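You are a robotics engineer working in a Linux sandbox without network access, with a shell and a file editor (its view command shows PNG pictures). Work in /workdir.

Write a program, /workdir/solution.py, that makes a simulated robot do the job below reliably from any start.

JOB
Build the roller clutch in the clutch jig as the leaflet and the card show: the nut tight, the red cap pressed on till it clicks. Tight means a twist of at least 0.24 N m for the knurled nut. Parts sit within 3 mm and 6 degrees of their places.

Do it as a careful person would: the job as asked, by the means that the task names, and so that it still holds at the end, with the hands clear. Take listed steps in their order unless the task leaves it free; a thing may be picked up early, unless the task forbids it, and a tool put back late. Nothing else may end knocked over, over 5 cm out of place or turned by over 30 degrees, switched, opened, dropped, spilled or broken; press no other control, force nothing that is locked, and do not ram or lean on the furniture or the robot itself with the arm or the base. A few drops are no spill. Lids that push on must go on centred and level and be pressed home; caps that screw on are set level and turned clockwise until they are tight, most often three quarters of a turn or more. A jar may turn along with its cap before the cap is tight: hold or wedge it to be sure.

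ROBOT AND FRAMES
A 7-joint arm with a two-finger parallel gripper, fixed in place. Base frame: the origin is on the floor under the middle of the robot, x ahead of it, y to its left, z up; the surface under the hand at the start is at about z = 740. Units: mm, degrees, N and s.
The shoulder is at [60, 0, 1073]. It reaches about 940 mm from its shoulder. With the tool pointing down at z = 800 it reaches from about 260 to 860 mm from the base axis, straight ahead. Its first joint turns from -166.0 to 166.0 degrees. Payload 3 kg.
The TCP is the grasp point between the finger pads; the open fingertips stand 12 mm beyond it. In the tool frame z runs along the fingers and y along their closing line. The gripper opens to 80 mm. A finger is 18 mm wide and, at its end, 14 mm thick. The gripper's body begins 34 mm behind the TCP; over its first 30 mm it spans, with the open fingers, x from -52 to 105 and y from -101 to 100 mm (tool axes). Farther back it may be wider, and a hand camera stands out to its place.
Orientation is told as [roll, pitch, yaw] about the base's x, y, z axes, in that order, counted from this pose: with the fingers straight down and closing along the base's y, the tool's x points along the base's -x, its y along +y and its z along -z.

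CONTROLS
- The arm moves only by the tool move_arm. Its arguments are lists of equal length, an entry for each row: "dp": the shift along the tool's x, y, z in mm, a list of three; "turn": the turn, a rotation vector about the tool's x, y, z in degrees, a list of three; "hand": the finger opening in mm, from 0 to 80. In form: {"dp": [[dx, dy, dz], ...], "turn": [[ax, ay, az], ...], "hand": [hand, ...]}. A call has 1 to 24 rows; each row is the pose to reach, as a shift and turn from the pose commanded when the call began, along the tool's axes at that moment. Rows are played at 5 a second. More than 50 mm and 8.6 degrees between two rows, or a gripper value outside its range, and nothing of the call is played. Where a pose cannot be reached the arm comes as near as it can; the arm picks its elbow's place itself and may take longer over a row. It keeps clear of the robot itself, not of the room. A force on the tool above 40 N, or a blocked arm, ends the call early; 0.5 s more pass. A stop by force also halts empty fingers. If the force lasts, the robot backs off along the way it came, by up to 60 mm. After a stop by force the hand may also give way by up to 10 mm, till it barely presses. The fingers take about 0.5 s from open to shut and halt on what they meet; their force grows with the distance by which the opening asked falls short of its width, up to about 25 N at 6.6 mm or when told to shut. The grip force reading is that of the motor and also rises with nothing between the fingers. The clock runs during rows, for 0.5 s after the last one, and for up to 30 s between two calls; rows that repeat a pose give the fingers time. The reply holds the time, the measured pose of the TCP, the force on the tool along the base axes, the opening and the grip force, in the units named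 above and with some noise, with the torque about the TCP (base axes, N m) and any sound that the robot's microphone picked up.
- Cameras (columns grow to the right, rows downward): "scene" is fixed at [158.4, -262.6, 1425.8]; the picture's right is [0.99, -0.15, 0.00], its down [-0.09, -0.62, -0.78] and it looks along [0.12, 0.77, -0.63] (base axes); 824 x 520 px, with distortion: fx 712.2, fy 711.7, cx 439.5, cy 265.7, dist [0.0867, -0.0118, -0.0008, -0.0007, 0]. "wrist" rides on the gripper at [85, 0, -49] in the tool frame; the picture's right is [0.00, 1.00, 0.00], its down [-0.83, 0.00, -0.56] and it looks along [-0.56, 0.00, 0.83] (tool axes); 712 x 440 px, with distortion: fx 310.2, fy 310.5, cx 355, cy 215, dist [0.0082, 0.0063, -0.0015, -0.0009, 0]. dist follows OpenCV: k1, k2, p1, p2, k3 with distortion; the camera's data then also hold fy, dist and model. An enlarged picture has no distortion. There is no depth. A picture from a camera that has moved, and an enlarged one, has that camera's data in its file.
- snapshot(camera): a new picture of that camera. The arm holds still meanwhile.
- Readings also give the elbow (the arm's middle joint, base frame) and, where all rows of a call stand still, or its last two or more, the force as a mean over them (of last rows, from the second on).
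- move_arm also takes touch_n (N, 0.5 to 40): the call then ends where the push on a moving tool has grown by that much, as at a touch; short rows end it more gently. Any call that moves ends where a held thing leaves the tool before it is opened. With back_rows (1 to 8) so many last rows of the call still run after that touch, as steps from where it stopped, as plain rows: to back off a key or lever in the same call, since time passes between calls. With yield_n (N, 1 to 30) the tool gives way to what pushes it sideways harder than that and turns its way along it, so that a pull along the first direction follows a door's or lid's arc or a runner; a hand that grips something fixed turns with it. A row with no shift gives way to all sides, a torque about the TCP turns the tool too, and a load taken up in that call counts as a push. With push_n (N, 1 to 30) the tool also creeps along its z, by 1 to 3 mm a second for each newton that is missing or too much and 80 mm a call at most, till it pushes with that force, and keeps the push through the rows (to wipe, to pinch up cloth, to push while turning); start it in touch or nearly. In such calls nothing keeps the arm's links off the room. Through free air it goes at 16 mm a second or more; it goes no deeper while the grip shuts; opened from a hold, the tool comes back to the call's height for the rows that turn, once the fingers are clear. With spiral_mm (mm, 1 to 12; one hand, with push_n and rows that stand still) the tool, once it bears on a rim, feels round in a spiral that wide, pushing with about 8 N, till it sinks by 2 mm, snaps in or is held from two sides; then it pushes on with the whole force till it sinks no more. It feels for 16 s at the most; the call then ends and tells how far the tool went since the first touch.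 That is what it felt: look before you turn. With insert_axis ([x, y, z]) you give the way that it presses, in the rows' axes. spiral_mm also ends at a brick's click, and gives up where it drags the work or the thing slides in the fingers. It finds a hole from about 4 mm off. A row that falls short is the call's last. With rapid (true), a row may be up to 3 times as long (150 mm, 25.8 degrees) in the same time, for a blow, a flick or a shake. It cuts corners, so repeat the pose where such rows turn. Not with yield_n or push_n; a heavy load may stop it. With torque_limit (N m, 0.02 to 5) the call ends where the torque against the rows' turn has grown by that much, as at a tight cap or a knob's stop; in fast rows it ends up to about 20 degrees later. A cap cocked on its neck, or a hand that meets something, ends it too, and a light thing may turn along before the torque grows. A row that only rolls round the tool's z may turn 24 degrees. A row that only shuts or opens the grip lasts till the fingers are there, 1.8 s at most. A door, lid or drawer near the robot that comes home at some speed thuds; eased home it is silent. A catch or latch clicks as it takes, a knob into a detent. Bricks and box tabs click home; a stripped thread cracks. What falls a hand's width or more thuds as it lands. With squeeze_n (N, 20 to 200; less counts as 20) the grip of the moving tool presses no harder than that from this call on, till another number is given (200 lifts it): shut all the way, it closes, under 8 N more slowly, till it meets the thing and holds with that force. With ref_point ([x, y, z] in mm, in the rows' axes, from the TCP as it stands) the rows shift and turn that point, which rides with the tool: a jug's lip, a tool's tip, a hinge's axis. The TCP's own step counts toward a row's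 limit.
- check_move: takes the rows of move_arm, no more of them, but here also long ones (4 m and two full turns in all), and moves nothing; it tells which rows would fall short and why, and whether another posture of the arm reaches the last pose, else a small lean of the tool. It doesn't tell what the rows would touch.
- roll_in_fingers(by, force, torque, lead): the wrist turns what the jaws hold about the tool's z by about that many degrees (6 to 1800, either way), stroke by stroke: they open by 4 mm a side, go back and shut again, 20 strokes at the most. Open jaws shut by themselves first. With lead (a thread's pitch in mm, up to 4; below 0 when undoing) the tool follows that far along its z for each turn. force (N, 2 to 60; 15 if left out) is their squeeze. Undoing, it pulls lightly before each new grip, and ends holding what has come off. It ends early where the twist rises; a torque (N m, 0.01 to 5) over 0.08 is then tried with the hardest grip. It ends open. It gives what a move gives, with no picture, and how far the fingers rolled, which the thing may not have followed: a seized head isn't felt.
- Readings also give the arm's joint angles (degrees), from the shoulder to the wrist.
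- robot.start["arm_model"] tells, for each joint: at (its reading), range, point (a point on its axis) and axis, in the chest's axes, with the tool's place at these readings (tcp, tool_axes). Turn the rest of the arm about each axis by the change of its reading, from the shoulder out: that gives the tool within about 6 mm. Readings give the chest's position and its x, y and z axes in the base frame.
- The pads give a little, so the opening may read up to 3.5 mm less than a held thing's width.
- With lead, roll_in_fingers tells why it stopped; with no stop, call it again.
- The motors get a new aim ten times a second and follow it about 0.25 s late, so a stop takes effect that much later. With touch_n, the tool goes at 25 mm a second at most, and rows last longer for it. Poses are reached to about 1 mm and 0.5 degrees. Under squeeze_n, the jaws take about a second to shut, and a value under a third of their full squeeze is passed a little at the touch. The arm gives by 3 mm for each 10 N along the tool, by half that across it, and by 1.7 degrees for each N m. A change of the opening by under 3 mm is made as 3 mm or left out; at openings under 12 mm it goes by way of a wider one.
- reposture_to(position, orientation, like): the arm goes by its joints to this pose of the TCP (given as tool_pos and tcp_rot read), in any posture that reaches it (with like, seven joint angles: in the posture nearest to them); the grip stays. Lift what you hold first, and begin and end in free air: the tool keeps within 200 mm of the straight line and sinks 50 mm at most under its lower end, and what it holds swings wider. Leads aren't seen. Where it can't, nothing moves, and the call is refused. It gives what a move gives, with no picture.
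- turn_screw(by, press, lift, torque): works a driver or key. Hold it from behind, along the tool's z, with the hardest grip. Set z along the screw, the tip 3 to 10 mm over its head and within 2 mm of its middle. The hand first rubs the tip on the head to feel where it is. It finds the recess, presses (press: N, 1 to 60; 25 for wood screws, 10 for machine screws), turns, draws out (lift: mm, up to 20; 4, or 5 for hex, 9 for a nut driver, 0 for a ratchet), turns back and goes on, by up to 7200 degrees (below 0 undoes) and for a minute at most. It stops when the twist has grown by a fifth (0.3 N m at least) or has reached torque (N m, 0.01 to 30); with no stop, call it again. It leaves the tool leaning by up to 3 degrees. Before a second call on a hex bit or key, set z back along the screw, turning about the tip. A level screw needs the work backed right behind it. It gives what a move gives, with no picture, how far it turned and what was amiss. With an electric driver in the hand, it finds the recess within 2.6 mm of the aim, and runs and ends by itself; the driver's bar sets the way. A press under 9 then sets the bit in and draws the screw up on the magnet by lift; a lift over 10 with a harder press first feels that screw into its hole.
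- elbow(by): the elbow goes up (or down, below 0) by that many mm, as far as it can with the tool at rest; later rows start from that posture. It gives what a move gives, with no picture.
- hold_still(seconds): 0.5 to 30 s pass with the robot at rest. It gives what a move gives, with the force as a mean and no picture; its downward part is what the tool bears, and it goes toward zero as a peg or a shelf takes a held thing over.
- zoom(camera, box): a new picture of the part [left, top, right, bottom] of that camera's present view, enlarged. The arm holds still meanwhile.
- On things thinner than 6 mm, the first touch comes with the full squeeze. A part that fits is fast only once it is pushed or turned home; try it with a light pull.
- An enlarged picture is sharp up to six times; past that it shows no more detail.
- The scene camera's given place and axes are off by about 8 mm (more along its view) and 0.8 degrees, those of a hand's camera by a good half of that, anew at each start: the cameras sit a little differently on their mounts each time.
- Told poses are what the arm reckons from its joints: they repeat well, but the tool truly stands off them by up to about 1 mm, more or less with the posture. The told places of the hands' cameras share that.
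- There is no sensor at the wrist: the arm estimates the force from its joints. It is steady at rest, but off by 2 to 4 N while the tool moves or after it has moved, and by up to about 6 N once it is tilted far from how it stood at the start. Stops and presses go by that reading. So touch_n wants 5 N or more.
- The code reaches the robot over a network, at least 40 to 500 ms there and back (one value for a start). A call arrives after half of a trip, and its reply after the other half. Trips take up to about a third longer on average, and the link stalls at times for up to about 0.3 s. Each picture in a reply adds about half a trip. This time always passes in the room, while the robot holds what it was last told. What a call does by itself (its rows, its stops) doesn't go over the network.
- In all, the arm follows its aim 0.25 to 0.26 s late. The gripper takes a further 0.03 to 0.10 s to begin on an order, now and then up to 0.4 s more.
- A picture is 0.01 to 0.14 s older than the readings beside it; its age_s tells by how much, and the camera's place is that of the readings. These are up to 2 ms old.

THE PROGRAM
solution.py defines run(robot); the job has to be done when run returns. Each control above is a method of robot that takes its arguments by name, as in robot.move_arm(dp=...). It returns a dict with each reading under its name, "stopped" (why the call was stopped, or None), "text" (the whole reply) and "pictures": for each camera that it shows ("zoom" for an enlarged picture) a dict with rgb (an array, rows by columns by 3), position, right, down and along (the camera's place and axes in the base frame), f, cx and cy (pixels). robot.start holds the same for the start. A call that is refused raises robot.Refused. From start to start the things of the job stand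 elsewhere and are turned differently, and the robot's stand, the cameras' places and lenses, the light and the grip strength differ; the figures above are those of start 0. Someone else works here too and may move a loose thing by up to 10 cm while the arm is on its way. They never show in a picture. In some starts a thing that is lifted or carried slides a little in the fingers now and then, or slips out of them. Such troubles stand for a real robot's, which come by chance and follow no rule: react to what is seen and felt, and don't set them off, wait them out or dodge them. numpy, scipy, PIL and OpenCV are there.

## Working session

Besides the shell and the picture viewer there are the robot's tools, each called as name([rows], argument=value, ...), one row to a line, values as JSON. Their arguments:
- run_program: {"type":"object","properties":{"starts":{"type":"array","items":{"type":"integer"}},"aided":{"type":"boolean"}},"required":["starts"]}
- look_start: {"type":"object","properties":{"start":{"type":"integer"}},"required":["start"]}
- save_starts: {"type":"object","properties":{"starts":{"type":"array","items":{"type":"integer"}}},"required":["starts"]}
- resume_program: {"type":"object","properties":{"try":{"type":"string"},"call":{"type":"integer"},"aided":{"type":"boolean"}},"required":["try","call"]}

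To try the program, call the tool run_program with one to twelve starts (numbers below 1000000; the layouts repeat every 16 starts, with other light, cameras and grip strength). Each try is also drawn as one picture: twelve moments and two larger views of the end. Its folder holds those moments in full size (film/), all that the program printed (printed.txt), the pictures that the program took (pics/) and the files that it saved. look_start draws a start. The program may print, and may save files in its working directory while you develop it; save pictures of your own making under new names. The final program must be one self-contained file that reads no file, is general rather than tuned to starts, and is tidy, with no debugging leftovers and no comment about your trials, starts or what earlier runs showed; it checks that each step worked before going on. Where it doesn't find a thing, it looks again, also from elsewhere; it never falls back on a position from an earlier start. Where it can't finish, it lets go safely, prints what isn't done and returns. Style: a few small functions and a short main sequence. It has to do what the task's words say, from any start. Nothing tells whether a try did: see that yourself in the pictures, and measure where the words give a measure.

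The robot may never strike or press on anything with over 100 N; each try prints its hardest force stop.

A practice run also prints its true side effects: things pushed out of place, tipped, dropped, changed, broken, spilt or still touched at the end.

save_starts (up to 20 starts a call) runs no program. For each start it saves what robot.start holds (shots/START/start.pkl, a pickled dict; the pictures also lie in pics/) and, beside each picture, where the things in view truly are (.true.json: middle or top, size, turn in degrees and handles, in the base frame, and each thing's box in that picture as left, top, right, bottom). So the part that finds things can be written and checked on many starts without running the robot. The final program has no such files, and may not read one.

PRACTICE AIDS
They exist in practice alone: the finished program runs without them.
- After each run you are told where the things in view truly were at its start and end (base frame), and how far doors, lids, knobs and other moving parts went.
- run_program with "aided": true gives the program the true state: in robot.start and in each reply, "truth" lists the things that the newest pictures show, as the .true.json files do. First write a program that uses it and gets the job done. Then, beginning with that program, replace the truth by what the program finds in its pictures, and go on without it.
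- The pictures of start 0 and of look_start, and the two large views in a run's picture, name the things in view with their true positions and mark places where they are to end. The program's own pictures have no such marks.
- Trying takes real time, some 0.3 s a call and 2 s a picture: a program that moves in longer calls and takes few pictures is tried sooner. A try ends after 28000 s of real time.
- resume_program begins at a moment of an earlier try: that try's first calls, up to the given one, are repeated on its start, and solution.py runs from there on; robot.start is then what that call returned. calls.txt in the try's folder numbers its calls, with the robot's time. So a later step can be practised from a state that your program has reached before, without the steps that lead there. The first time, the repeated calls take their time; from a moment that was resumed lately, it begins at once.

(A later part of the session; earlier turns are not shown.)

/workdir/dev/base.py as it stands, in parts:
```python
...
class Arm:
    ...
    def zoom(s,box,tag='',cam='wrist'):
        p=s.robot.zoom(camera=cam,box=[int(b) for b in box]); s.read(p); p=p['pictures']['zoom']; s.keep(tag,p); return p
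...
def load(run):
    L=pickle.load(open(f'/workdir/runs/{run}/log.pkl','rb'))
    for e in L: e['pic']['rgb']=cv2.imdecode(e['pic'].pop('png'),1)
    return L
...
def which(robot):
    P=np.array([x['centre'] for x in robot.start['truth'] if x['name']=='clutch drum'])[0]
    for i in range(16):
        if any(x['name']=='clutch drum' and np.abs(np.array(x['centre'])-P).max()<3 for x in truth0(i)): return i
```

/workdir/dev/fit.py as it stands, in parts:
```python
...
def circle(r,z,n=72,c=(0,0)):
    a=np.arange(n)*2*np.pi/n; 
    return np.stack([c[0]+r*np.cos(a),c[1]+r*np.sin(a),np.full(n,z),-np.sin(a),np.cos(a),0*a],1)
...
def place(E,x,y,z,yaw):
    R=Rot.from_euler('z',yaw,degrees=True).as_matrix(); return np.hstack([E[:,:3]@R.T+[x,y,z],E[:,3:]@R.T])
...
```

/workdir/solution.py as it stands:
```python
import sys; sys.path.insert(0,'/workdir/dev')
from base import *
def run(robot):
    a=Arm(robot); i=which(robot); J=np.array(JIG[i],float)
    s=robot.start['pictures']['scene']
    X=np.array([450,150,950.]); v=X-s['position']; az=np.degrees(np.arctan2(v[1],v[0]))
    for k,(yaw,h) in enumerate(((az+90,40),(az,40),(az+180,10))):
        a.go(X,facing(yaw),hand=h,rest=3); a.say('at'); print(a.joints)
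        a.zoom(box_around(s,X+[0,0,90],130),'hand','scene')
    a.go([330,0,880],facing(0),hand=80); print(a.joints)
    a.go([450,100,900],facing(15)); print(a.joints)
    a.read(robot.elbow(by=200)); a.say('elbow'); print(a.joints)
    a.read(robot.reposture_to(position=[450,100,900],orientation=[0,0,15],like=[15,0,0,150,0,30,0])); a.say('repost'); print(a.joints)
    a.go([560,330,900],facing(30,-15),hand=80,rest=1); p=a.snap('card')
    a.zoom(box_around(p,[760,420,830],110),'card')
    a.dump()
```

View /workdir/pics/o.png

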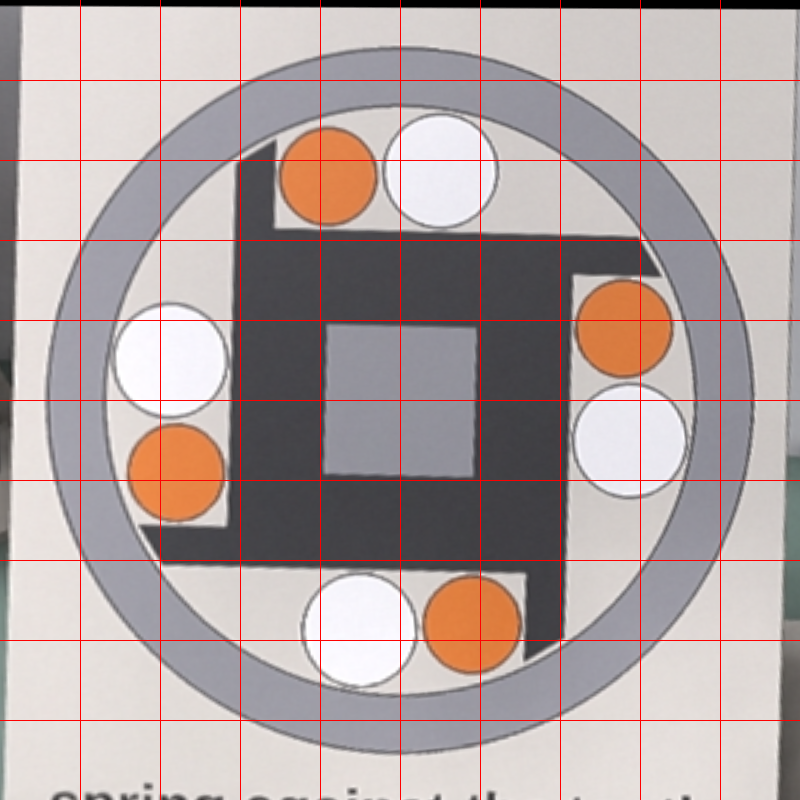

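```bash
cd /workdir/dev
cat > p1_shapes.py <<'E'
"""Builds the roller clutch in its jig.

The hand camera is calibrated on the jig. Each part is then found from above, measured by fitting
its edges, gripped, measured again in the fingers, set in by touch and inspected in its place.
Lengths are in mm and angles in degrees; a pose is a 4 x 4 matrix in the base frame.
"""
import itertools
from dataclasses import dataclass, field, replace
from functools import cached_property

import cv2
import numpy as np
from scipy import ndimage
from scipy.spatial.transform import Rotation

TABLE = 740.0                                   # nominal height of the bench
SHOULDER = np.array([60.0, 0.0, 1073.0])
FINGERTIP = 12.0                                # how far the fingertips stand beyond the TCP
UP = np.array([0.0, 0.0, 1.0])


class Unfinished(Exception):
    """The job cannot go on; the text says why."""


# ---------------------------------------------------------------- poses

def pose(position=(0, 0, 0), yaw=0.0, pitch=0.0, roll=0.0):
    result = np.eye(4)
    result[:3, :3] = Rotation.from_euler("xyz", [roll, pitch, yaw], degrees=True).as_matrix()
    result[:3, 3] = position
    return result


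def tool_pose(position, yaw, pitch=0.0, roll=0.0):
    """The tool's pose for angles as the robot tells them: all zero is fingers down."""
    return pose(position, yaw, pitch, roll) @ np.diag([-1.0, 1.0, -1.0, 1.0])


def carried(frame, points):
    return np.asarray(points, float) @ frame[:3, :3].T + frame[:3, 3]


def shifted(frame, by):
    return pose(by) @ frame


def nudged(frame, change):
    """The frame moved by (shift, rotation vector) along its own axes."""
    step = pose(change[:3])
    step[:3, :3] = Rotation.from_rotvec(change[3:6], degrees=True).as_matrix()
    return frame @ step


def yaw_of(frame):
    """The heading that the frame's y axis gives; a lean about that axis leaves it alone."""
    return np.degrees(np.arctan2(-frame[0, 1], frame[1, 1]))


def tilt_of(frame):
    return np.degrees(np.arccos(np.clip(frame[2, 2], -1, 1)))


def bearing(point):
    return np.degrees(np.arctan2(point[1] - SHOULDER[1], point[0] - SHOULDER[0]))


def wrapped(angle, period=360.0):
    return (angle + period / 2) % period - period / 2


def apart(a, b):
    """The level distance between two frames."""
    return np.linalg.norm(a[:2, 3] - b[:2, 3])


# ---------------------------------------------------------------- shapes
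# An edge is an array of samples (x, y, z, tangent). A solid is a round or square tube
# (norm, inner half width, outer half width, bottom, top) that may hide edges from a camera.

ROUND, SQUARE = 2, np.inf


def rings(*circles, centre=(0, 0)):
    samples = []
    for radius, z in circles:
        a = np.linspace(0, 2 * np.pi, int(24 + 2.5 * radius), endpoint=False)
        samples.append(np.c_[centre[0] + radius * np.cos(a), centre[1] + radius * np.sin(a),
                             np.full_like(a, z), -np.sin(a), np.cos(a), 0 * a])
    return np.vstack(samples)


def fourfold(*corners):
    """The path through these corners and its three copies at quarter turns."""
    samples = []
    for a, b in zip(np.array(corners, float), np.array(corners[1:], float)):
        length = np.linalg.norm(b - a)
        along = np.linspace(0.1, 0.9, int(3 + min(length, 50) / 2))[:, None]
        samples.append(np.c_[a + along * (b - a), np.tile((b - a) / length, (len(along), 1))])
    path = np.vstack(samples)
    turns = [pose(yaw=90 * k) for k in range(4)]
    return np.vstack([np.c_[carried(t, path[:, :3]), carried(t, path[:, 3:])] for t in turns])


def squares(*outlines):
    return np.vstack([fourfold((half, -half, z), (half, half, z)) for half, z in outlines])


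def star_edges(hand):
    """The cam star; hand (1 or -1) tells at which end of each face the tooth stands."""
    outline = [(20.5, -28.3), (20.5, 15.8), (31.4, 15.8), (28.3, 20.5)]
    return np.vstack([fourfold(*[(x, hand * y, z) for x, y in outline]) for z in (0, 19)]
                     + [squares((9.4, 19))])


@dataclass(frozen=True, eq=False)
class Kind:
    name: str
    radius: float
    height: float
    edges: np.ndarray
    solids: list
    width: float = 0.0          # across the place where it is gripped
    tips: float = 0.0           # height of the fingertips over its foot in that grip
    seat: float = 0.0           # height of its foot over the bench once it is built in
    square: bool = False        # whether its turn matters
    hand: int = 1


JIG = Kind("clutch jig", 77, 24,
           np.vstack([squares((54.65, 10), (29.85, 10), (29.85, 24), (15.45, 24))]
                     + [rings((3.95, 11.1), centre=c) for c in itertools.product((-45.85, 45.85), repeat=2)]),
           [(SQUARE, 0, 54.65, 0, 10), (SQUARE, 15.45, 29.85, 10, 24)], square=True)
SHAFT = Kind("clutch shaft", 23, 81,
             np.vstack([rings((22.4, 19), (13, 19), (13, 27.7), (12.2, 28.5), (6, 79.6), (5, 81)),
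                        squares((15, 0), (9, 28.5), (8.7, 47.8)), fourfold((8.8, 8.8, 29), (8.8, 8.8, 47))]),
             [(SQUARE, 0, 15, 0, 14), (ROUND, 0, 22.4, 14, 19), (ROUND, 0, 12.6, 19, 28.5),
              (SQUARE, 0, 8.7, 28.5, 48), (ROUND, 0, 5.8, 48, 80.5)],
             width=18, tips=38, seat=10, square=True)
BUSH = Kind("bronze bush", 22, 9,
            rings((22, 2.3), (21.3, 3), (16.5, 3), (16.5, 8.3), (15.8, 9), (14.2, 9), (13.5, 8.3)),
            [(ROUND, 13.5, 21.7, 0, 2.8), (ROUND, 13.8, 16.2, 2.8, 8.8)], width=33, tips=4, seat=29)
DRUM = Kind("clutch drum", 43, 30, rings((43, 0.8), (43, 29), (42, 30), (37, 30), (36, 29)),
            [(ROUND, 17, 42.6, 0, 5), (ROUND, 36.4, 42.6, 5, 29.7)], width=7, tips=18, seat=32)
STARS = [Kind("cam star", 35.4, 19, star_edges(hand), [(SQUARE, 9.4, 20.5, 0, 19)],
              width=41, tips=12, seat=38.5, square=True, hand=hand) for hand in (1, -1)]
SPRING = Kind("rubber spring", 6, 20, rings((6, 0.8), (6, 19), (5, 20)), [(ROUND, 0, 5.8, 0, 19.6)],
              width=12, tips=13, seat=37)
ROLLER = Kind("steel roller", 7, 20, rings((7, 0.8), (7, 19), (6, 20)), [(ROUND, 0, 6.8, 0, 19.6)],
              width=14, tips=13, seat=37)
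COVER = Kind("clutch cover", 35.5, 13,
             rings((35.5, 0.3), (35.3, 2.9), (18, 3), (18, 12.2), (17.2, 13), (7.2, 13), (6.45, 12.2)),
             [(ROUND, 6.5, 35.3, 0, 3), (ROUND, 6.8, 17.7, 3, 12.8)], width=36, tips=5, seat=58)
NUT = Kind("knurled nut", 16, 11, rings((15.4, 0), (15.35, 11), (6.45, 11), (6.4, 0)),
           [(ROUND, 6.4, 15.3, 0, 11)], width=31, tips=3, seat=71)
CAP = Kind("thread cap", 9.5, 13.5, rings((9.5, 0), (9.5, 11), (7, 13.5)),
           [(ROUND, 0, 9.4, 0, 11), (ROUND, 0, 7.5, 11, 13.2)], width=19, tips=4, seat=80)


@dataclass(eq=False)
class Part:
    kind: Kind
    frame: np.ndarray           # the origin is the middle of its foot
    score: float = 0.0          # the share of its edges that the picture showed

    def point(self, share=0.5):
        return carried(self.frame, UP * self.kind.height * share)

    def covers(self, points):
        local = carried(np.linalg.inv(self.frame), points)
        inside = np.zeros(local.shape[:-1], bool)
        for norm, inner, outer, bottom, top in self.kind.solids:
            r = np.linalg.norm(local[..., :2], norm, axis=-1)
            inside |= ((r > inner + 0.2 if inner else True) & (r < outer - 0.2)
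                       & (local[..., 2] > bottom + 0.2) & (local[..., 2] < top - 0.2))
        return inside


@dataclass
class Fingers:
    """The two fingers, as something that hides edges."""
    frame: np.ndarray
    opening: float

    def covers(self, points):
        x, y, z = np.moveaxis(carried(np.linalg.inv(self.frame), points), -1, 0)
        out = np.abs(y) - self.opening / 2
        return (np.abs(x) < 11) & (out > -1.5) & (out < 17 + np.maximum(-z, 0)) & (z < FINGERTIP + 1.5)

E
cat > p2_vision.py <<'E'

# ---------------------------------------------------------------- pictures and edge fitting

class Picture:
    """A picture with its camera; mount is the correction to the camera's told pose."""

    def __init__(self, shot, mount, fingers):
        self.shot, self.rgb, self.fingers = shot, np.ascontiguousarray(shot["rgb"]), fingers
        self.told = pose(shot["position"])
        axes = np.array([shot["right"], shot["down"], shot["along"]]).T
        self.told[:3, :3] = Rotation.from_matrix(axes).as_matrix()
        self.size = np.array(self.rgb.shape[1::-1])
        self.remount(mount)

    def remount(self, mount):
        self.frame = nudged(self.told, mount)
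        self.eye = self.frame[:3, 3]

    def project(self, points):
        seen = (points - self.eye) @ self.frame[:3, :3]
        depth = np.maximum(seen[..., 2], 1.0)
        x, y = np.clip(seen[..., 0] / depth, -2, 2), np.clip(seen[..., 1] / depth, -2, 2)
        if self.shot.get("dist") is not None:
            k1, k2, p1, p2, k3 = self.shot["dist"]
            r = np.minimum(x * x + y * y, 2.5)
            gain = 1 + r * (k1 + r * (k2 + r * k3))
            x, y = (x * gain + 2 * p1 * x * y + p2 * (r + 2 * x * x),
                    y * gain + p1 * (r + 2 * y * y) + 2 * p2 * x * y)
        f = self.shot["f"]
        return np.stack([f * x + self.shot["cx"], self.shot.get("fy", f) * y + self.shot["cy"]], -1)

    def scale(self, point):
        """Pixels for each mm at that point."""
        return self.shot["f"] / max((point - self.eye) @ self.frame[:3, 2], 1.0)

    def shows(self, points, margin=3):
        uv = self.project(points)
        return ((uv > margin) & (uv < self.size - 1 - margin)).all(-1)

    def sees(self, points, bodies=()):
        """Which points are in the picture with neither a finger nor one of the bodies before them."""
        rays = self.eye - points
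        lengths = np.linalg.norm(rays, axis=1, keepdims=True)
        steps = np.r_[np.arange(0.4, 6, 0.4), np.arange(6, 110, 1.5)][:, None, None]
        near = points + np.minimum(steps / lengths, 1) * rays
        far = self.eye - np.minimum(np.arange(50, 130, 2.5)[:, None, None] / lengths, 1) * rays
        hidden = self.fingers.covers(far).any(0)
        for body in bodies:
            hidden |= body.covers(near).any(0)
        return ~hidden & self.shows(points)

    @cached_property
    def smooth(self):
        return cv2.GaussianBlur(self.rgb.astype(np.float32), (0, 0), 1.0)

    @cached_property
    def edge_field(self):
        """Thin colour edges as (cos, sin) of twice their direction, weaker for faint ones."""
        gx, gy = (cv2.Sobel(self.smooth, cv2.CV_32F, *d) / 8 for d in ((1, 0), (0, 1)))
        best = (gx * gx + gy * gy).argmax(2)[..., None]
        gx, gy = (np.take_along_axis(g, best, 2)[..., 0] for g in (gx, gy))
        size = np.hypot(gx, gy) + 1e-6
        floor = max(1.0, 3 * np.median(size))
        thin = cv2.Canny((64 * gx).astype(np.int16), (64 * gy).astype(np.int16),
                         48 * floor, 72 * floor, L2gradient=True) > 0
        weight = thin / ((size + floor) * size)
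        return np.dstack([(gx * gx - gy * gy) * weight, 2 * gx * gy * weight]).astype(np.float32)

    def agreement(self, uv, normals, blur):
        """For each sample, how well an edge of its direction runs within blur pixels of it."""
        spread = cv2.GaussianBlur(self.edge_field, (0, 0), blur) * (2.6 * blur)
        found = sample(spread, uv)
        nx, ny = normals[..., 0], normals[..., 1]
        return np.clip(found[..., 0] * (nx * nx - ny * ny) + found[..., 1] * 2 * nx * ny, -0.3, 1)

    def edge_offsets(self, uv, normals, reach):
        """For each sample, the way along its normal to the nearest clear edge, and if there is one."""
        steps = np.arange(-reach - 1.25, reach + 1.3, 0.5)
        colours = sample(self.smooth, uv[:, None] + normals[:, None] * steps[:, None], cv2.INTER_CUBIC)
        slope = 2 * np.linalg.norm(np.diff(colours, axis=1), axis=2)
        before, here, after, way = slope[:, :-2], slope[:, 1:-1], slope[:, 2:], steps[1:-2] + 0.25
        merit = (here >= before) * (here > after) * (here > 2) * np.sqrt(here) * np.exp(-1.4 * (way / reach) ** 2)
        best = np.arange(len(uv)), merit.argmax(1)
        bend = np.minimum(before[best] - 2 * here[best] + after[best], -1e-6)
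        return way[best[1]] + np.clip(0.25 * (before[best] - after[best]) / bend, -0.5, 0.5), merit[best] > 0


def sample(image, uv, interpolation=cv2.INTER_LINEAR):
    uv = uv.astype(np.float32)
    return cv2.remap(image, uv[..., 0], uv[..., 1], interpolation)


def drawn(picture, frame, edges):
    """Where the edge samples of a thing in this pose fall in the picture, and their normals."""
    uv = picture.project(carried(frame, edges[:, :3]))
    along = picture.project(carried(frame, edges[:, :3] + 0.1 * edges[:, 3:])) - uv
    along /= np.linalg.norm(along, axis=1, keepdims=True) + 1e-9
    return uv, np.c_[along[:, 1], -along[:, 0]]


def visible_edges(picture, part, others=()):
    edges = part.kind.edges
    return edges[picture.sees(carried(part.frame, edges[:, :3]), [part, *others])]


def match(picture, part, others=()):
    """The share of the part's visible edges that the picture bears out."""
    edges = visible_edges(picture, part, others)
    if len(edges) < 12:
        return 0.0
    uv, normals = drawn(picture, part.frame, edges)
    return float(picture.agreement(uv[None], normals, max(1.2, 0.2 * picture.scale(part.point()))).mean())


def search(picture, part, spans, others=()):
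    """Tries poses on ever finer grids; spans bound the shifts and turns along the part's axes."""
    scale, spans = picture.scale(part.point()), np.array(spans, float)
    lever = np.radians(max(part.kind.radius, part.kind.height / 2))
    per_unit = np.array([1, 1, 1, lever, lever, lever])
    step = max(0.5, 1.2 / scale)
    while np.prod(2 * np.ceil(spans * per_unit / step) + 1) > 6000:
        step *= 1.2
    while True:
        edges = visible_edges(picture, part, others)
        edges = edges[::1 + len(edges) // 250]
        if len(edges) < 12:
            return part
        counts = np.ceil(spans * per_unit / step).astype(int)
        shifts, turns = (np.array(list(itertools.product(*[np.linspace(-spans[k], spans[k], 2 * counts[k] + 1)
                                                           for k in axes]))) for axes in ((0, 1, 2), (3, 4, 5)))
        frames = [nudged(part.frame, np.r_[0, 0, 0, turn]) for turn in turns]
        moves = (shifts @ part.frame[:3, :3].T)[:, None]
        uv = np.vstack([picture.project(carried(frame, edges[:, :3]) + moves) for frame in frames])
        normals = np.repeat([drawn(picture, frame, edges)[1] for frame in frames], len(shifts), 0)
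        best = picture.agreement(uv, normals, max(1.0, 0.6 * step * scale)).mean(1).argmax()
        part = Part(part.kind, nudged(part.frame, np.r_[shifts[best % len(shifts)], turns[best // len(shifts)]]))
        if step * scale <= 1.5:
            return part
        spans, step = np.minimum(spans, 1.2 * step / per_unit), 0.4 * step


def refine(scene, slack, reaches):
    """Robust least squares that draws edges onto pictures.

    scene(x) gives (picture, frame, edges) for each view; x starts at zero, and slack tells how far
    each of its entries may be expected to move.
    """
    x, stiffness = np.zeros(len(slack)), np.diag(8 / np.maximum(slack, 1e-4) ** 2)
    for reach in reaches:
        views = scene(x)
        marks = [drawn(*view) for view in views]
        offsets, found = (np.concatenate(a) for a in zip(*[
            view[0].edge_offsets(*mark, reach) for view, mark in zip(views, marks)]))
        uv, normals = (np.vstack(a) for a in zip(*marks))
        slopes = np.array([
            ((np.vstack([p.project(carried(f, e[:, :3])) for p, f, e in scene(x + h)]) - uv) * normals).sum(1)
            for h in 0.01 * np.eye(len(x))]) / 0.01
        weights = found * 1.0
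        for _ in range(8):
            step = np.linalg.solve((slopes * weights) @ slopes.T + stiffness,
                                   (slopes * weights) @ offsets - stiffness @ x)
            weights = found / (1 + ((offsets - step @ slopes) / max(0.7, reach / 3)) ** 2) ** 2
        x += step
    return x


def measure(picture, guess, spans, others=(), slack=None):
    """The part's pose from one picture: a search within spans, then a fine fit within slack."""
    part = search(picture, guess, spans, others)
    edges = visible_edges(picture, part, others)
    if len(edges) < 12:
        return part
    change = refine(lambda x: [(picture, nudged(part.frame, x), edges)],
                    np.array(spans if slack is None else slack, float), (3, 2, 2))
    part = Part(part.kind, nudged(part.frame, change))
    part.score = match(picture, part, others)
    return part

E
cat > p3_arm.py <<'E'

# ---------------------------------------------------------------- the arm

class Arm:
    """The robot, moved by absolute poses, with the latest readings and its hand camera."""

    def __init__(self, robot):
        self.robot, self.mount = robot, np.zeros(6)
        self.take(robot.start)
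        self.hand = min(80.0, self.opening)
        self.lens = robot.start["pictures"]["wrist"]
        self.camera = np.linalg.inv(self.frame) @ self.picture(self.lens).told

    def take(self, reply):
        self.reply = reply
        self.frame = tool_pose(reply["tool_pos"], *reply["tcp_rot"][::-1])
        self.opening, self.force = reply["opening"], np.array(reply["wrist_force"])
        return reply["stopped"]

    def call(self, control, **arguments):
        return self.take(getattr(self.robot, control)(**arguments))

    def move(self, *targets, hand=None, step=45.0, rest=0, **options):
        """Goes through the poses in rows of at most step mm. Returns why it stopped, or None."""
        self.hand = self.hand if hand is None else float(np.clip(hand, 0, 80))
        path = [self.frame]
        for target in targets:
            start = path[-1]
            change = self.way(start, target)
            count = int(max(np.linalg.norm(change[:3]) / step, np.linalg.norm(change[3:]) / 8)) + 1
            path += [nudged(start, change * (k + 1) / count) for k in range(count)]
        path += [path[-1]] * rest
        for first in range(1, len(path), 20):
            rows = np.array([self.way(path[first - 1], frame) for frame in path[first:first + 20]])
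            stopped = self.call("move_arm", dp=rows[:, :3].tolist(), turn=rows[:, 3:].tolist(),
                                hand=[self.hand] * len(rows), **options)
            if stopped:
                return stopped
        return None

    @staticmethod
    def way(start, target):
        step = np.linalg.inv(start) @ target
        return np.r_[step[:3, 3], Rotation.from_matrix(step[:3, :3]).as_rotvec(degrees=True)]

    def settle(self, target, within=0.15):
        """Corrects what is left of a move's error."""
        for _ in range(3):
            error = self.way(self.frame, target)
            if np.linalg.norm(error[:2]) < within and abs(error[2]) < 0.5 and np.linalg.norm(error[3:]) < 0.3:
                return
            self.move(target, rest=1)

    def grip(self, opening, **options):
        return self.move(hand=opening, rest=2, **options)

    def picture(self, shot):
        return Picture(shot, self.mount, Fingers(self.frame, self.opening))

    def snapshot(self):
        return self.picture(self.robot.snapshot(camera="wrist")["pictures"]["wrist"])

    def enlarged(self, box):
        return self.picture(self.robot.zoom(camera="wrist", box=[int(v) for v in box])["pictures"]["zoom"])

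    def close_up(self, point, radius):
        """An enlarged picture of what lies within radius of the point."""
        view = self.picture(self.lens)
        view.told = self.frame @ self.camera
        view.remount(self.mount)
        half = view.size / 2 * np.clip(2 * radius * view.scale(point) / view.size[1], 1 / 6, 0.95)
        middle = np.clip(view.project(point), half, view.size - half)
        return self.enlarged([*(middle - half), *(middle + half)])

E
cat > harness.py <<'E'
import sys,time,pickle,os,glob,importlib
import numpy as np, cv2
sys.path.insert(0,'/workdir/dev')
KNOWN={'stopped','text','t','tool_pos','tcp_rot','wrist_force','wrist_torque','opening','grasp_force','joint angles','elbow','chest position','chest axes','truth','pictures','arm_model',"joints allow a turn about the tool's z of",'taken'}
LOG=open('log.txt','a',buffering=1)
def log(*a):
    with np.printoptions(precision=2,suppress=True,linewidth=250): print(*a,file=LOG)
class Spy:
    def __init__(s,robot,n=0):
        s._r=robot; s.start=robot.start; s.Refused=robot.Refused; s.n=n; s.truth=robot.start.get('truth'); s.states={}; s.last=robot.start
    def __getattr__(s,name):
        def f(**kw):
            s.n+=1
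            r=getattr(s._r,name)(**kw)
            if r.get('truth'): s.truth=r['truth']
            if 'tool_pos' in r: s.last=r
            s.states[s.n]=dict(tool_pos=s.last['tool_pos'],tcp_rot=s.last['tcp_rot'],opening=s.last['opening'],truth=r.get('truth') if name in('zoom','snapshot') else None)
            o={k:v for k,v in kw.items() if k not in('dp','turn','hand')}
            if 'dp' in kw: o={'n':len(kw['dp']),'d':np.round(kw['dp'][-1],1).tolist(),'h':round(kw['hand'][-1],1),**o}
            if 'tool_pos' in r: log(f"  #{s.n} t{r['t']}",name[:6],o,'->',r['tool_pos'],r['tcp_rot'],'F',r['wrist_force'],'Tz',r['wrist_torque'][2],'op',r['opening'],r['grasp_force'],'j3',r['joint angles'][2],r['stopped'] or '',{k:v for k,v in r.items() if k not in KNOWN} or '')
            else: log(f"  #{s.n}",name,o, '' if name in('zoom','snapshot') else r['text'])
            return r
        return f
    def dump(s): pickle.dump(s.states,open('states.pkl','wb'))
E
cat > build.sh <<'E'
cd /workdir/dev; cat p[0-9]_*.py > clutch.py; python3 -c "import clutch"
E
sh build.sh
```

```text
(no output)
```

```bash
cd /workdir/dev; cat > p4_calib.py <<'E'

def facing(point, distance, yaw, pitch=0.0):
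    """The tool's pose with the point this far ahead of the TCP."""
    return tool_pose(point, yaw, pitch) @ pose((0, 0, -distance))


def calibrate(arm, jig):
    """Finds the true mount of the hand camera from several views of the jig. Returns the jig."""
    ahead, views = bearing(jig.point()), []
    for turn, pitch, distance, aside in ((0, 0, 220, 100), (0, 25, 130, 0), (-90, 0, 90, 0),
                                         (90, 0, 90, 0), (0, 0, 90, 0)):
        arm.move(facing(jig.point(1), distance, ahead + turn, pitch) @ pose((0, aside, 0)), rest=1)
        picture = arm.close_up(jig.point(), 80)
        seen = measure(picture, jig, (14, 14, 0, 0, 0, 4))
        seen = measure(picture, seen, (5, 5, 8, 0, 0, 0), slack=(5, 5, 8, 1, 1, 2))
        if seen.score > 0.4:
            views.append((picture, seen))
    if len(views) < 4:
        return None
    system = np.vstack([np.c_[np.eye(3), -picture.frame[:3, :3]] for picture, _ in views] + [0.2 * np.eye(6)[3:]])
    places = np.concatenate([seen.frame[:3, 3] for _, seen in views] + [np.zeros(3)])
    place, shift = np.split(np.linalg.lstsq(system, places, rcond=None)[0], 2)
    start, mount = pose(place, yaw_of(views[-1][1].frame)), arm.mount + np.r_[shift, 0, 0, 0]
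    edges = [visible_edges(picture, seen) for picture, seen in views]

    def scene(x):
        for picture, _ in views:
            picture.remount(mount + x[6:])
        return [(picture, nudged(start, x), e) for (picture, _), e in zip(views, edges)]

    x = refine(scene, np.array([5, 5, 5, 0, 0, 2, 5, 5, 5, 1, 1, 1]), (8, 6, 4, 3, 2, 2))
    scene(x)
    jig = Part(JIG, nudged(start, x))
    jig.score = np.median([match(picture, jig) for picture, _ in views])
    if jig.score < 0.45:
        return None
    arm.mount = mount + x[6:]
    return jig

E
sh build.sh
cat > mech.py <<'E'
from harness import *
from clutch import *
import base
def overlay(pic,parts,name):
    im=pic.rgb.copy()
    for p in parts:
        for u in drawn(pic,p.frame,visible_edges(pic,p,[q for q in parts if q is not p]))[0]:
            cv2.circle(im,(int(round(u[0]*8)),int(round(u[1]*8))),8,(255,0,255),-1,cv2.LINE_AA,3)
    cv2.imwrite(name+'.png',im[...,::-1])
def show(p,ref=None):
    f=p.frame if ref is None else np.linalg.inv(ref)@p.frame
    return f"{p.kind.name} {np.round(f[:3,3],2)} ypr {np.round(Rotation.from_matrix(f[:3,:3]).as_euler('xyz',degrees=True)[::-1],2)} s{p.score:.2f}"
class M:
    def __init__(s,robot,ck=None):
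        s.spy=Spy(robot); 
        if ck:
            st=pickle.load(open(ck,'rb')); s.spy.n=st['n']; s.spy.start=dict(robot.start,pictures={'wrist':st['lens']},**{k:v for k,v in st['last'].items() if k not in robot.start and k!='pictures'}); s.spy.last=s.spy.start
        s.arm=Arm(s.spy)
        if ck:
            s.arm.mount=st['mount']; s.arm.camera=st['camera']; s.arm.hand=st['hand']; s.jig=Part(JIG,st['jig']); s.built=[Part(K[k],f) for k,f in st['built']]; s.extra=st['extra']; s.spy.truth=st['truth']
        else: s.built=[]; s.extra={}
    def ck(s,name):
        pickle.dump(dict(n=s.spy.n,lens=s.arm.lens,last=s.spy.last,mount=s.arm.mount,camera=s.arm.camera,hand=s.arm.hand,jig=s.jig.frame,built=[(KEY(p.kind),p.frame) for p in s.built],extra=s.extra,truth=s.spy.truth),open(f'ck_{name}.pkl','wb')); log('CHECKPOINT',name,s.spy.n); print('ck',name,s.spy.n,end='; ')
    def truths(s,kind): return [t for t in s.spy.truth if t['name']==kind.name]
    def tr(s,kind): log('   truth',[(t['centre'],t['yaw'],t['tilt'],t['foot_top_z']) for t in s.truths(kind)])
    def start(s):
        a=s.arm; i=base.which(s.spy); J=base.JIG[i]; s.jig=Part(JIG,pose((*J,740),round(bearing(J)/45)*45 if i not in(1,9,13,5,11) else (0 if i==5 else 45)))
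        a.move(facing(s.jig.point(1),220,bearing(J)),rest=1); pic=a.close_up(s.jig.point(),110); s.jig=measure(pic,s.jig,(25,25,0,0,0,0)); log(show(s.jig))
        s.jig=calibrate(a,s.jig); log(show(s.jig),a.mount); s.table=s.jig.frame[2,3]
    def pick(s,kind,yaw=None,offset=0,pitch=0):
        a=s.arm; z=s.jig.frame[2,3]
        for _ in range(3):
            t=[t for t in s.truths(kind) if t['foot_top_z'][0]<745][0]
            part=Part(kind,pose((*t['centre'][:2],z),t['yaw']))
            y=bearing(part.point()) if yaw is None else yaw
            if kind.square: y=y+wrapped(t['yaw']-y,90)
            a.move(shifted(a.frame,UP*max(0,z+125-a.frame[2,3])),facing(part.point(1) if kind is not SHAFT else part.point(.8),80,y,pitch),hand=80,rest=1)
            pic=a.close_up(part.point(),max(kind.radius,kind.height/2)*1.15+6)
            if kind in STARS: part=max((measure(pic,Part(k,part.frame),(4,4,0,0,0,3)) for k in STARS),key=lambda p:p.score)
            else: part=measure(pic,part,(4,4,0,0,0,3*kind.square))
            log('SEEN',show(part),t['centre'],t['yaw']); overlay(pic,[part],f'o_{s.spy.n}_seen')
            if part.score>.3: break
        if kind.square: y=y+wrapped(yaw_of(part.frame)-y,90)
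        grip=tool_pose(part.frame[:3,3]+UP*(kind.tips+FINGERTIP),y,pitch)@pose((0,offset,0))
        a.move(shifted(grip,UP*(min(kind.height,45)-kind.tips+8)),hand=kind.width+14,rest=1)
        a.move(grip,step=6,touch_n=8); a.settle(grip)
        a.grip(0)
        held=Part(part.kind,part.frame); pic=a.close_up(part.point(),max(kind.radius,kind.height/2)*1.15+4)
        held=measure(pic,held,(2,2,0,0,0,2*kind.square)); log('GRIPPED',show(held),'| tool',show(held,a.frame)); overlay(pic,[held],f'o_{s.spy.n}_grip')
        s.rel=np.linalg.inv(a.frame)@held.frame; s.kind=part.kind
        a.move(shifted(a.frame,UP*115))
    def inhand(s):
        a=s.arm; kind=s.kind; held=Part(kind,a.frame@s.rel); pic=a.close_up(held.point(),max(kind.radius,kind.height/2)*1.15+4)
        log('  as gripped score',round(match(pic,held),2))
        new=measure(pic,held,(1,1,1,0,0,0),slack=(1,1,1,2,2,kind.square*1.)); log('INHAND',show(new,a.frame)); overlay(pic,[new],f'o_{s.spy.n}_hand'); s.tr(kind)
        return np.linalg.inv(a.frame)@new.frame
    def tool_for(s,target,yaw):
        """tool pose that puts the held part at target, with the tool's yaw near yaw"""
        T=target@np.linalg.inv(s.rel); d=wrapped(yaw-yaw_of(T))
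        if s.kind.square: d=90*round(d/90)
        return target@pose(yaw=d)@np.linalg.inv(s.rel)
    def inspect(s,yaw,new=None,radius=55):
        a=s.arm; c=s.jig.frame[:3,3]+UP*55
        a.move(shifted(a.frame,UP*max(0,c[2]+60-a.frame[2,3]))); a.move(facing(c,85,yaw),hand=80,rest=1); pic=a.close_up(c,radius)
        if new is not None: s.built.append(new)
        for i,p in enumerate(s.built):
            o=[s.jig]+[q for q in s.built if q is not p]
            q=measure(pic,p,(2,2,0,0,0,3*p.kind.square),o); log('BUILT',show(q,s.jig.frame))
            if q.score>.3: s.built[i]=q
        overlay(pic,s.built,f'o_{s.spy.n}_built')
        if new is not None: s.tr(new.kind)
K={k.name+str(k.hand):k for k in [SHAFT,BUSH,DRUM,*STARS,SPRING,ROLLER,COVER,NUT,CAP]}
KEY=lambda k:k.name+str(k.hand)
E
cat > ../solution.py <<'E'
import sys; sys.path.insert(0,'/workdir/dev')
from mech import *
def put(m,target,yaw,entry,depth,touch=10):
    a=m.arm; T=m.tool_for(target,yaw)
    a.move(shifted(T,UP*(entry+12)),rest=1); m.inhand()
    a.move(shifted(T,UP*(entry+3)),rest=1); a.settle(shifted(T,UP*(entry+3)))
    st=a.move(shifted(T,UP*depth),step=2.5,touch_n=touch); log('PUT',st,a.frame[:3,3]-T[:3,3])
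    a.grip(m.kind.width+5); a.move(shifted(a.frame,UP*60))
def run(robot):
    m=M(robot); a=m.arm; m.start(); m.ck('cal'); J=m.jig.frame; ahead=bearing(J[:3,3]); yaw=ahead+wrapped(yaw_of(J)-ahead,90)
    m.pick(SHAFT); t=J@pose(UP*SHAFT.seat); put(m,t,yaw,14,-2); m.inspect(yaw,Part(SHAFT,t)); m.ck('shaft')
    S=m.built[0].frame
    m.pick(BUSH); t=S@pose(UP*(BUSH.seat-10)); put(m,t,yaw,62,10); m.inspect(yaw,Part(BUSH,t)); m.ck('bush')
    S=m.built[1].frame
    m.pick(DRUM,offset=39.5); t=S@pose(UP*3); put(m,t,yaw,59,-2); m.inspect(yaw,Part(DRUM,t)); m.ck('drum')
    S=m.built[0].frame
    m.pick(STARS[0]); t=S@pose(UP*(STARS[0].seat-10)); put(m,t,yaw,53,12.5); m.inspect(yaw,Part(m.kind,t)); m.ck('star')
    m.spy.dump()
E
```

```text
(no output)
```

run_program(starts=[7], aided=true)

```text
start 7: the program ran to its end; ended at 139 s after 104 calls; force stops 0; side effects: none; picture: runs/009_start7/film.png
truly, at the start (base frame, mm): clutch shaft middle [389.0, 314.0, 780.0], turned -45.0 degrees; bronze bush middle [409.0, 153.0, 744.0], turned 8.0 degrees; clutch drum middle [640.0, 298.0, 755.0], turned -79.0 degrees; cam star middle [511.0, 392.0, 750.0], turned 0.0 degrees; rubber spring middle [604.0, -149.0, 750.0], turned -53.0 degrees; steel roller middle [545.0, -114.0, 750.0], turned 93.0 degrees; rubber spring middle [545.0, 293.0, 750.0], turned -148.0 degrees; steel roller middle [672.0, -161.0, 750.0], turned -38.0 degrees; rubber spring middle [671.0, 10.0, 750.0], turned -137.0 degrees; steel roller middle [473.0, 163.0, 750.0], turned -177.0 degrees; rubber spring middle [635.0, -83.0, 750.0], turned -153.0 degrees; steel roller middle [616.0, 32.0, 750.0], turned 93.0 degrees; clutch cover middle [467.0, -57.0, 746.0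], turned 22.0 degrees; knurled nut middle [677.0, 121.0, 745.0], turned -176.0 degrees; thread cap middle [631.0, 119.0, 747.0], turned -1.0 degrees; grey plug middle [369.0, 588.0, 747.0], turned -90.0 degrees
truly, at the end (base frame, mm): clutch shaft middle [552.0, 125.0, 790.0], turned -90.0 degrees; clutch drum middle [553.0, 125.0, 788.0], turned -107.0 degrees; cam star middle [553.0, 125.0, 789.0], turned 0.0 degrees; rubber spring middle [604.0, -149.0, 750.0], turned -53.0 degrees; steel roller middle [545.0, -114.0, 750.0], turned 93.0 degrees; rubber spring middle [545.0, 293.0, 750.0], turned -148.0 degrees; steel roller middle [672.0, -161.0, 750.0], turned -38.0 degrees; rubber spring middle [671.0, 10.0, 750.0], turned -137.0 degrees; steel roller middle [473.0, 163.0, 750.0], turned -177.0 degrees; rubber spring middle [635.0, -83.0, 750.0], turned -153.0 degrees; steel roller middle [616.0, 32.0, 750.0], turned 93.0 degrees; clutch cover middle [467.0, -57.0, 746.0], turned 22.0 degrees; knurled nut middle [677.0, 121.0, 745.0], turned -176.0 degrees; thread cap middle [631.0, 119.0, 747.0], turned -1.0 degrees; clutch leaflet middle [852.0, 82.0, 873.0], turned -88.0 degrees; clutch card middle [864.0, 433.0, 829.0], turned -89.0 degrees
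ck cal 14; ck shaft 36; ck bush 59; ck drum 82; ck star 104;
```

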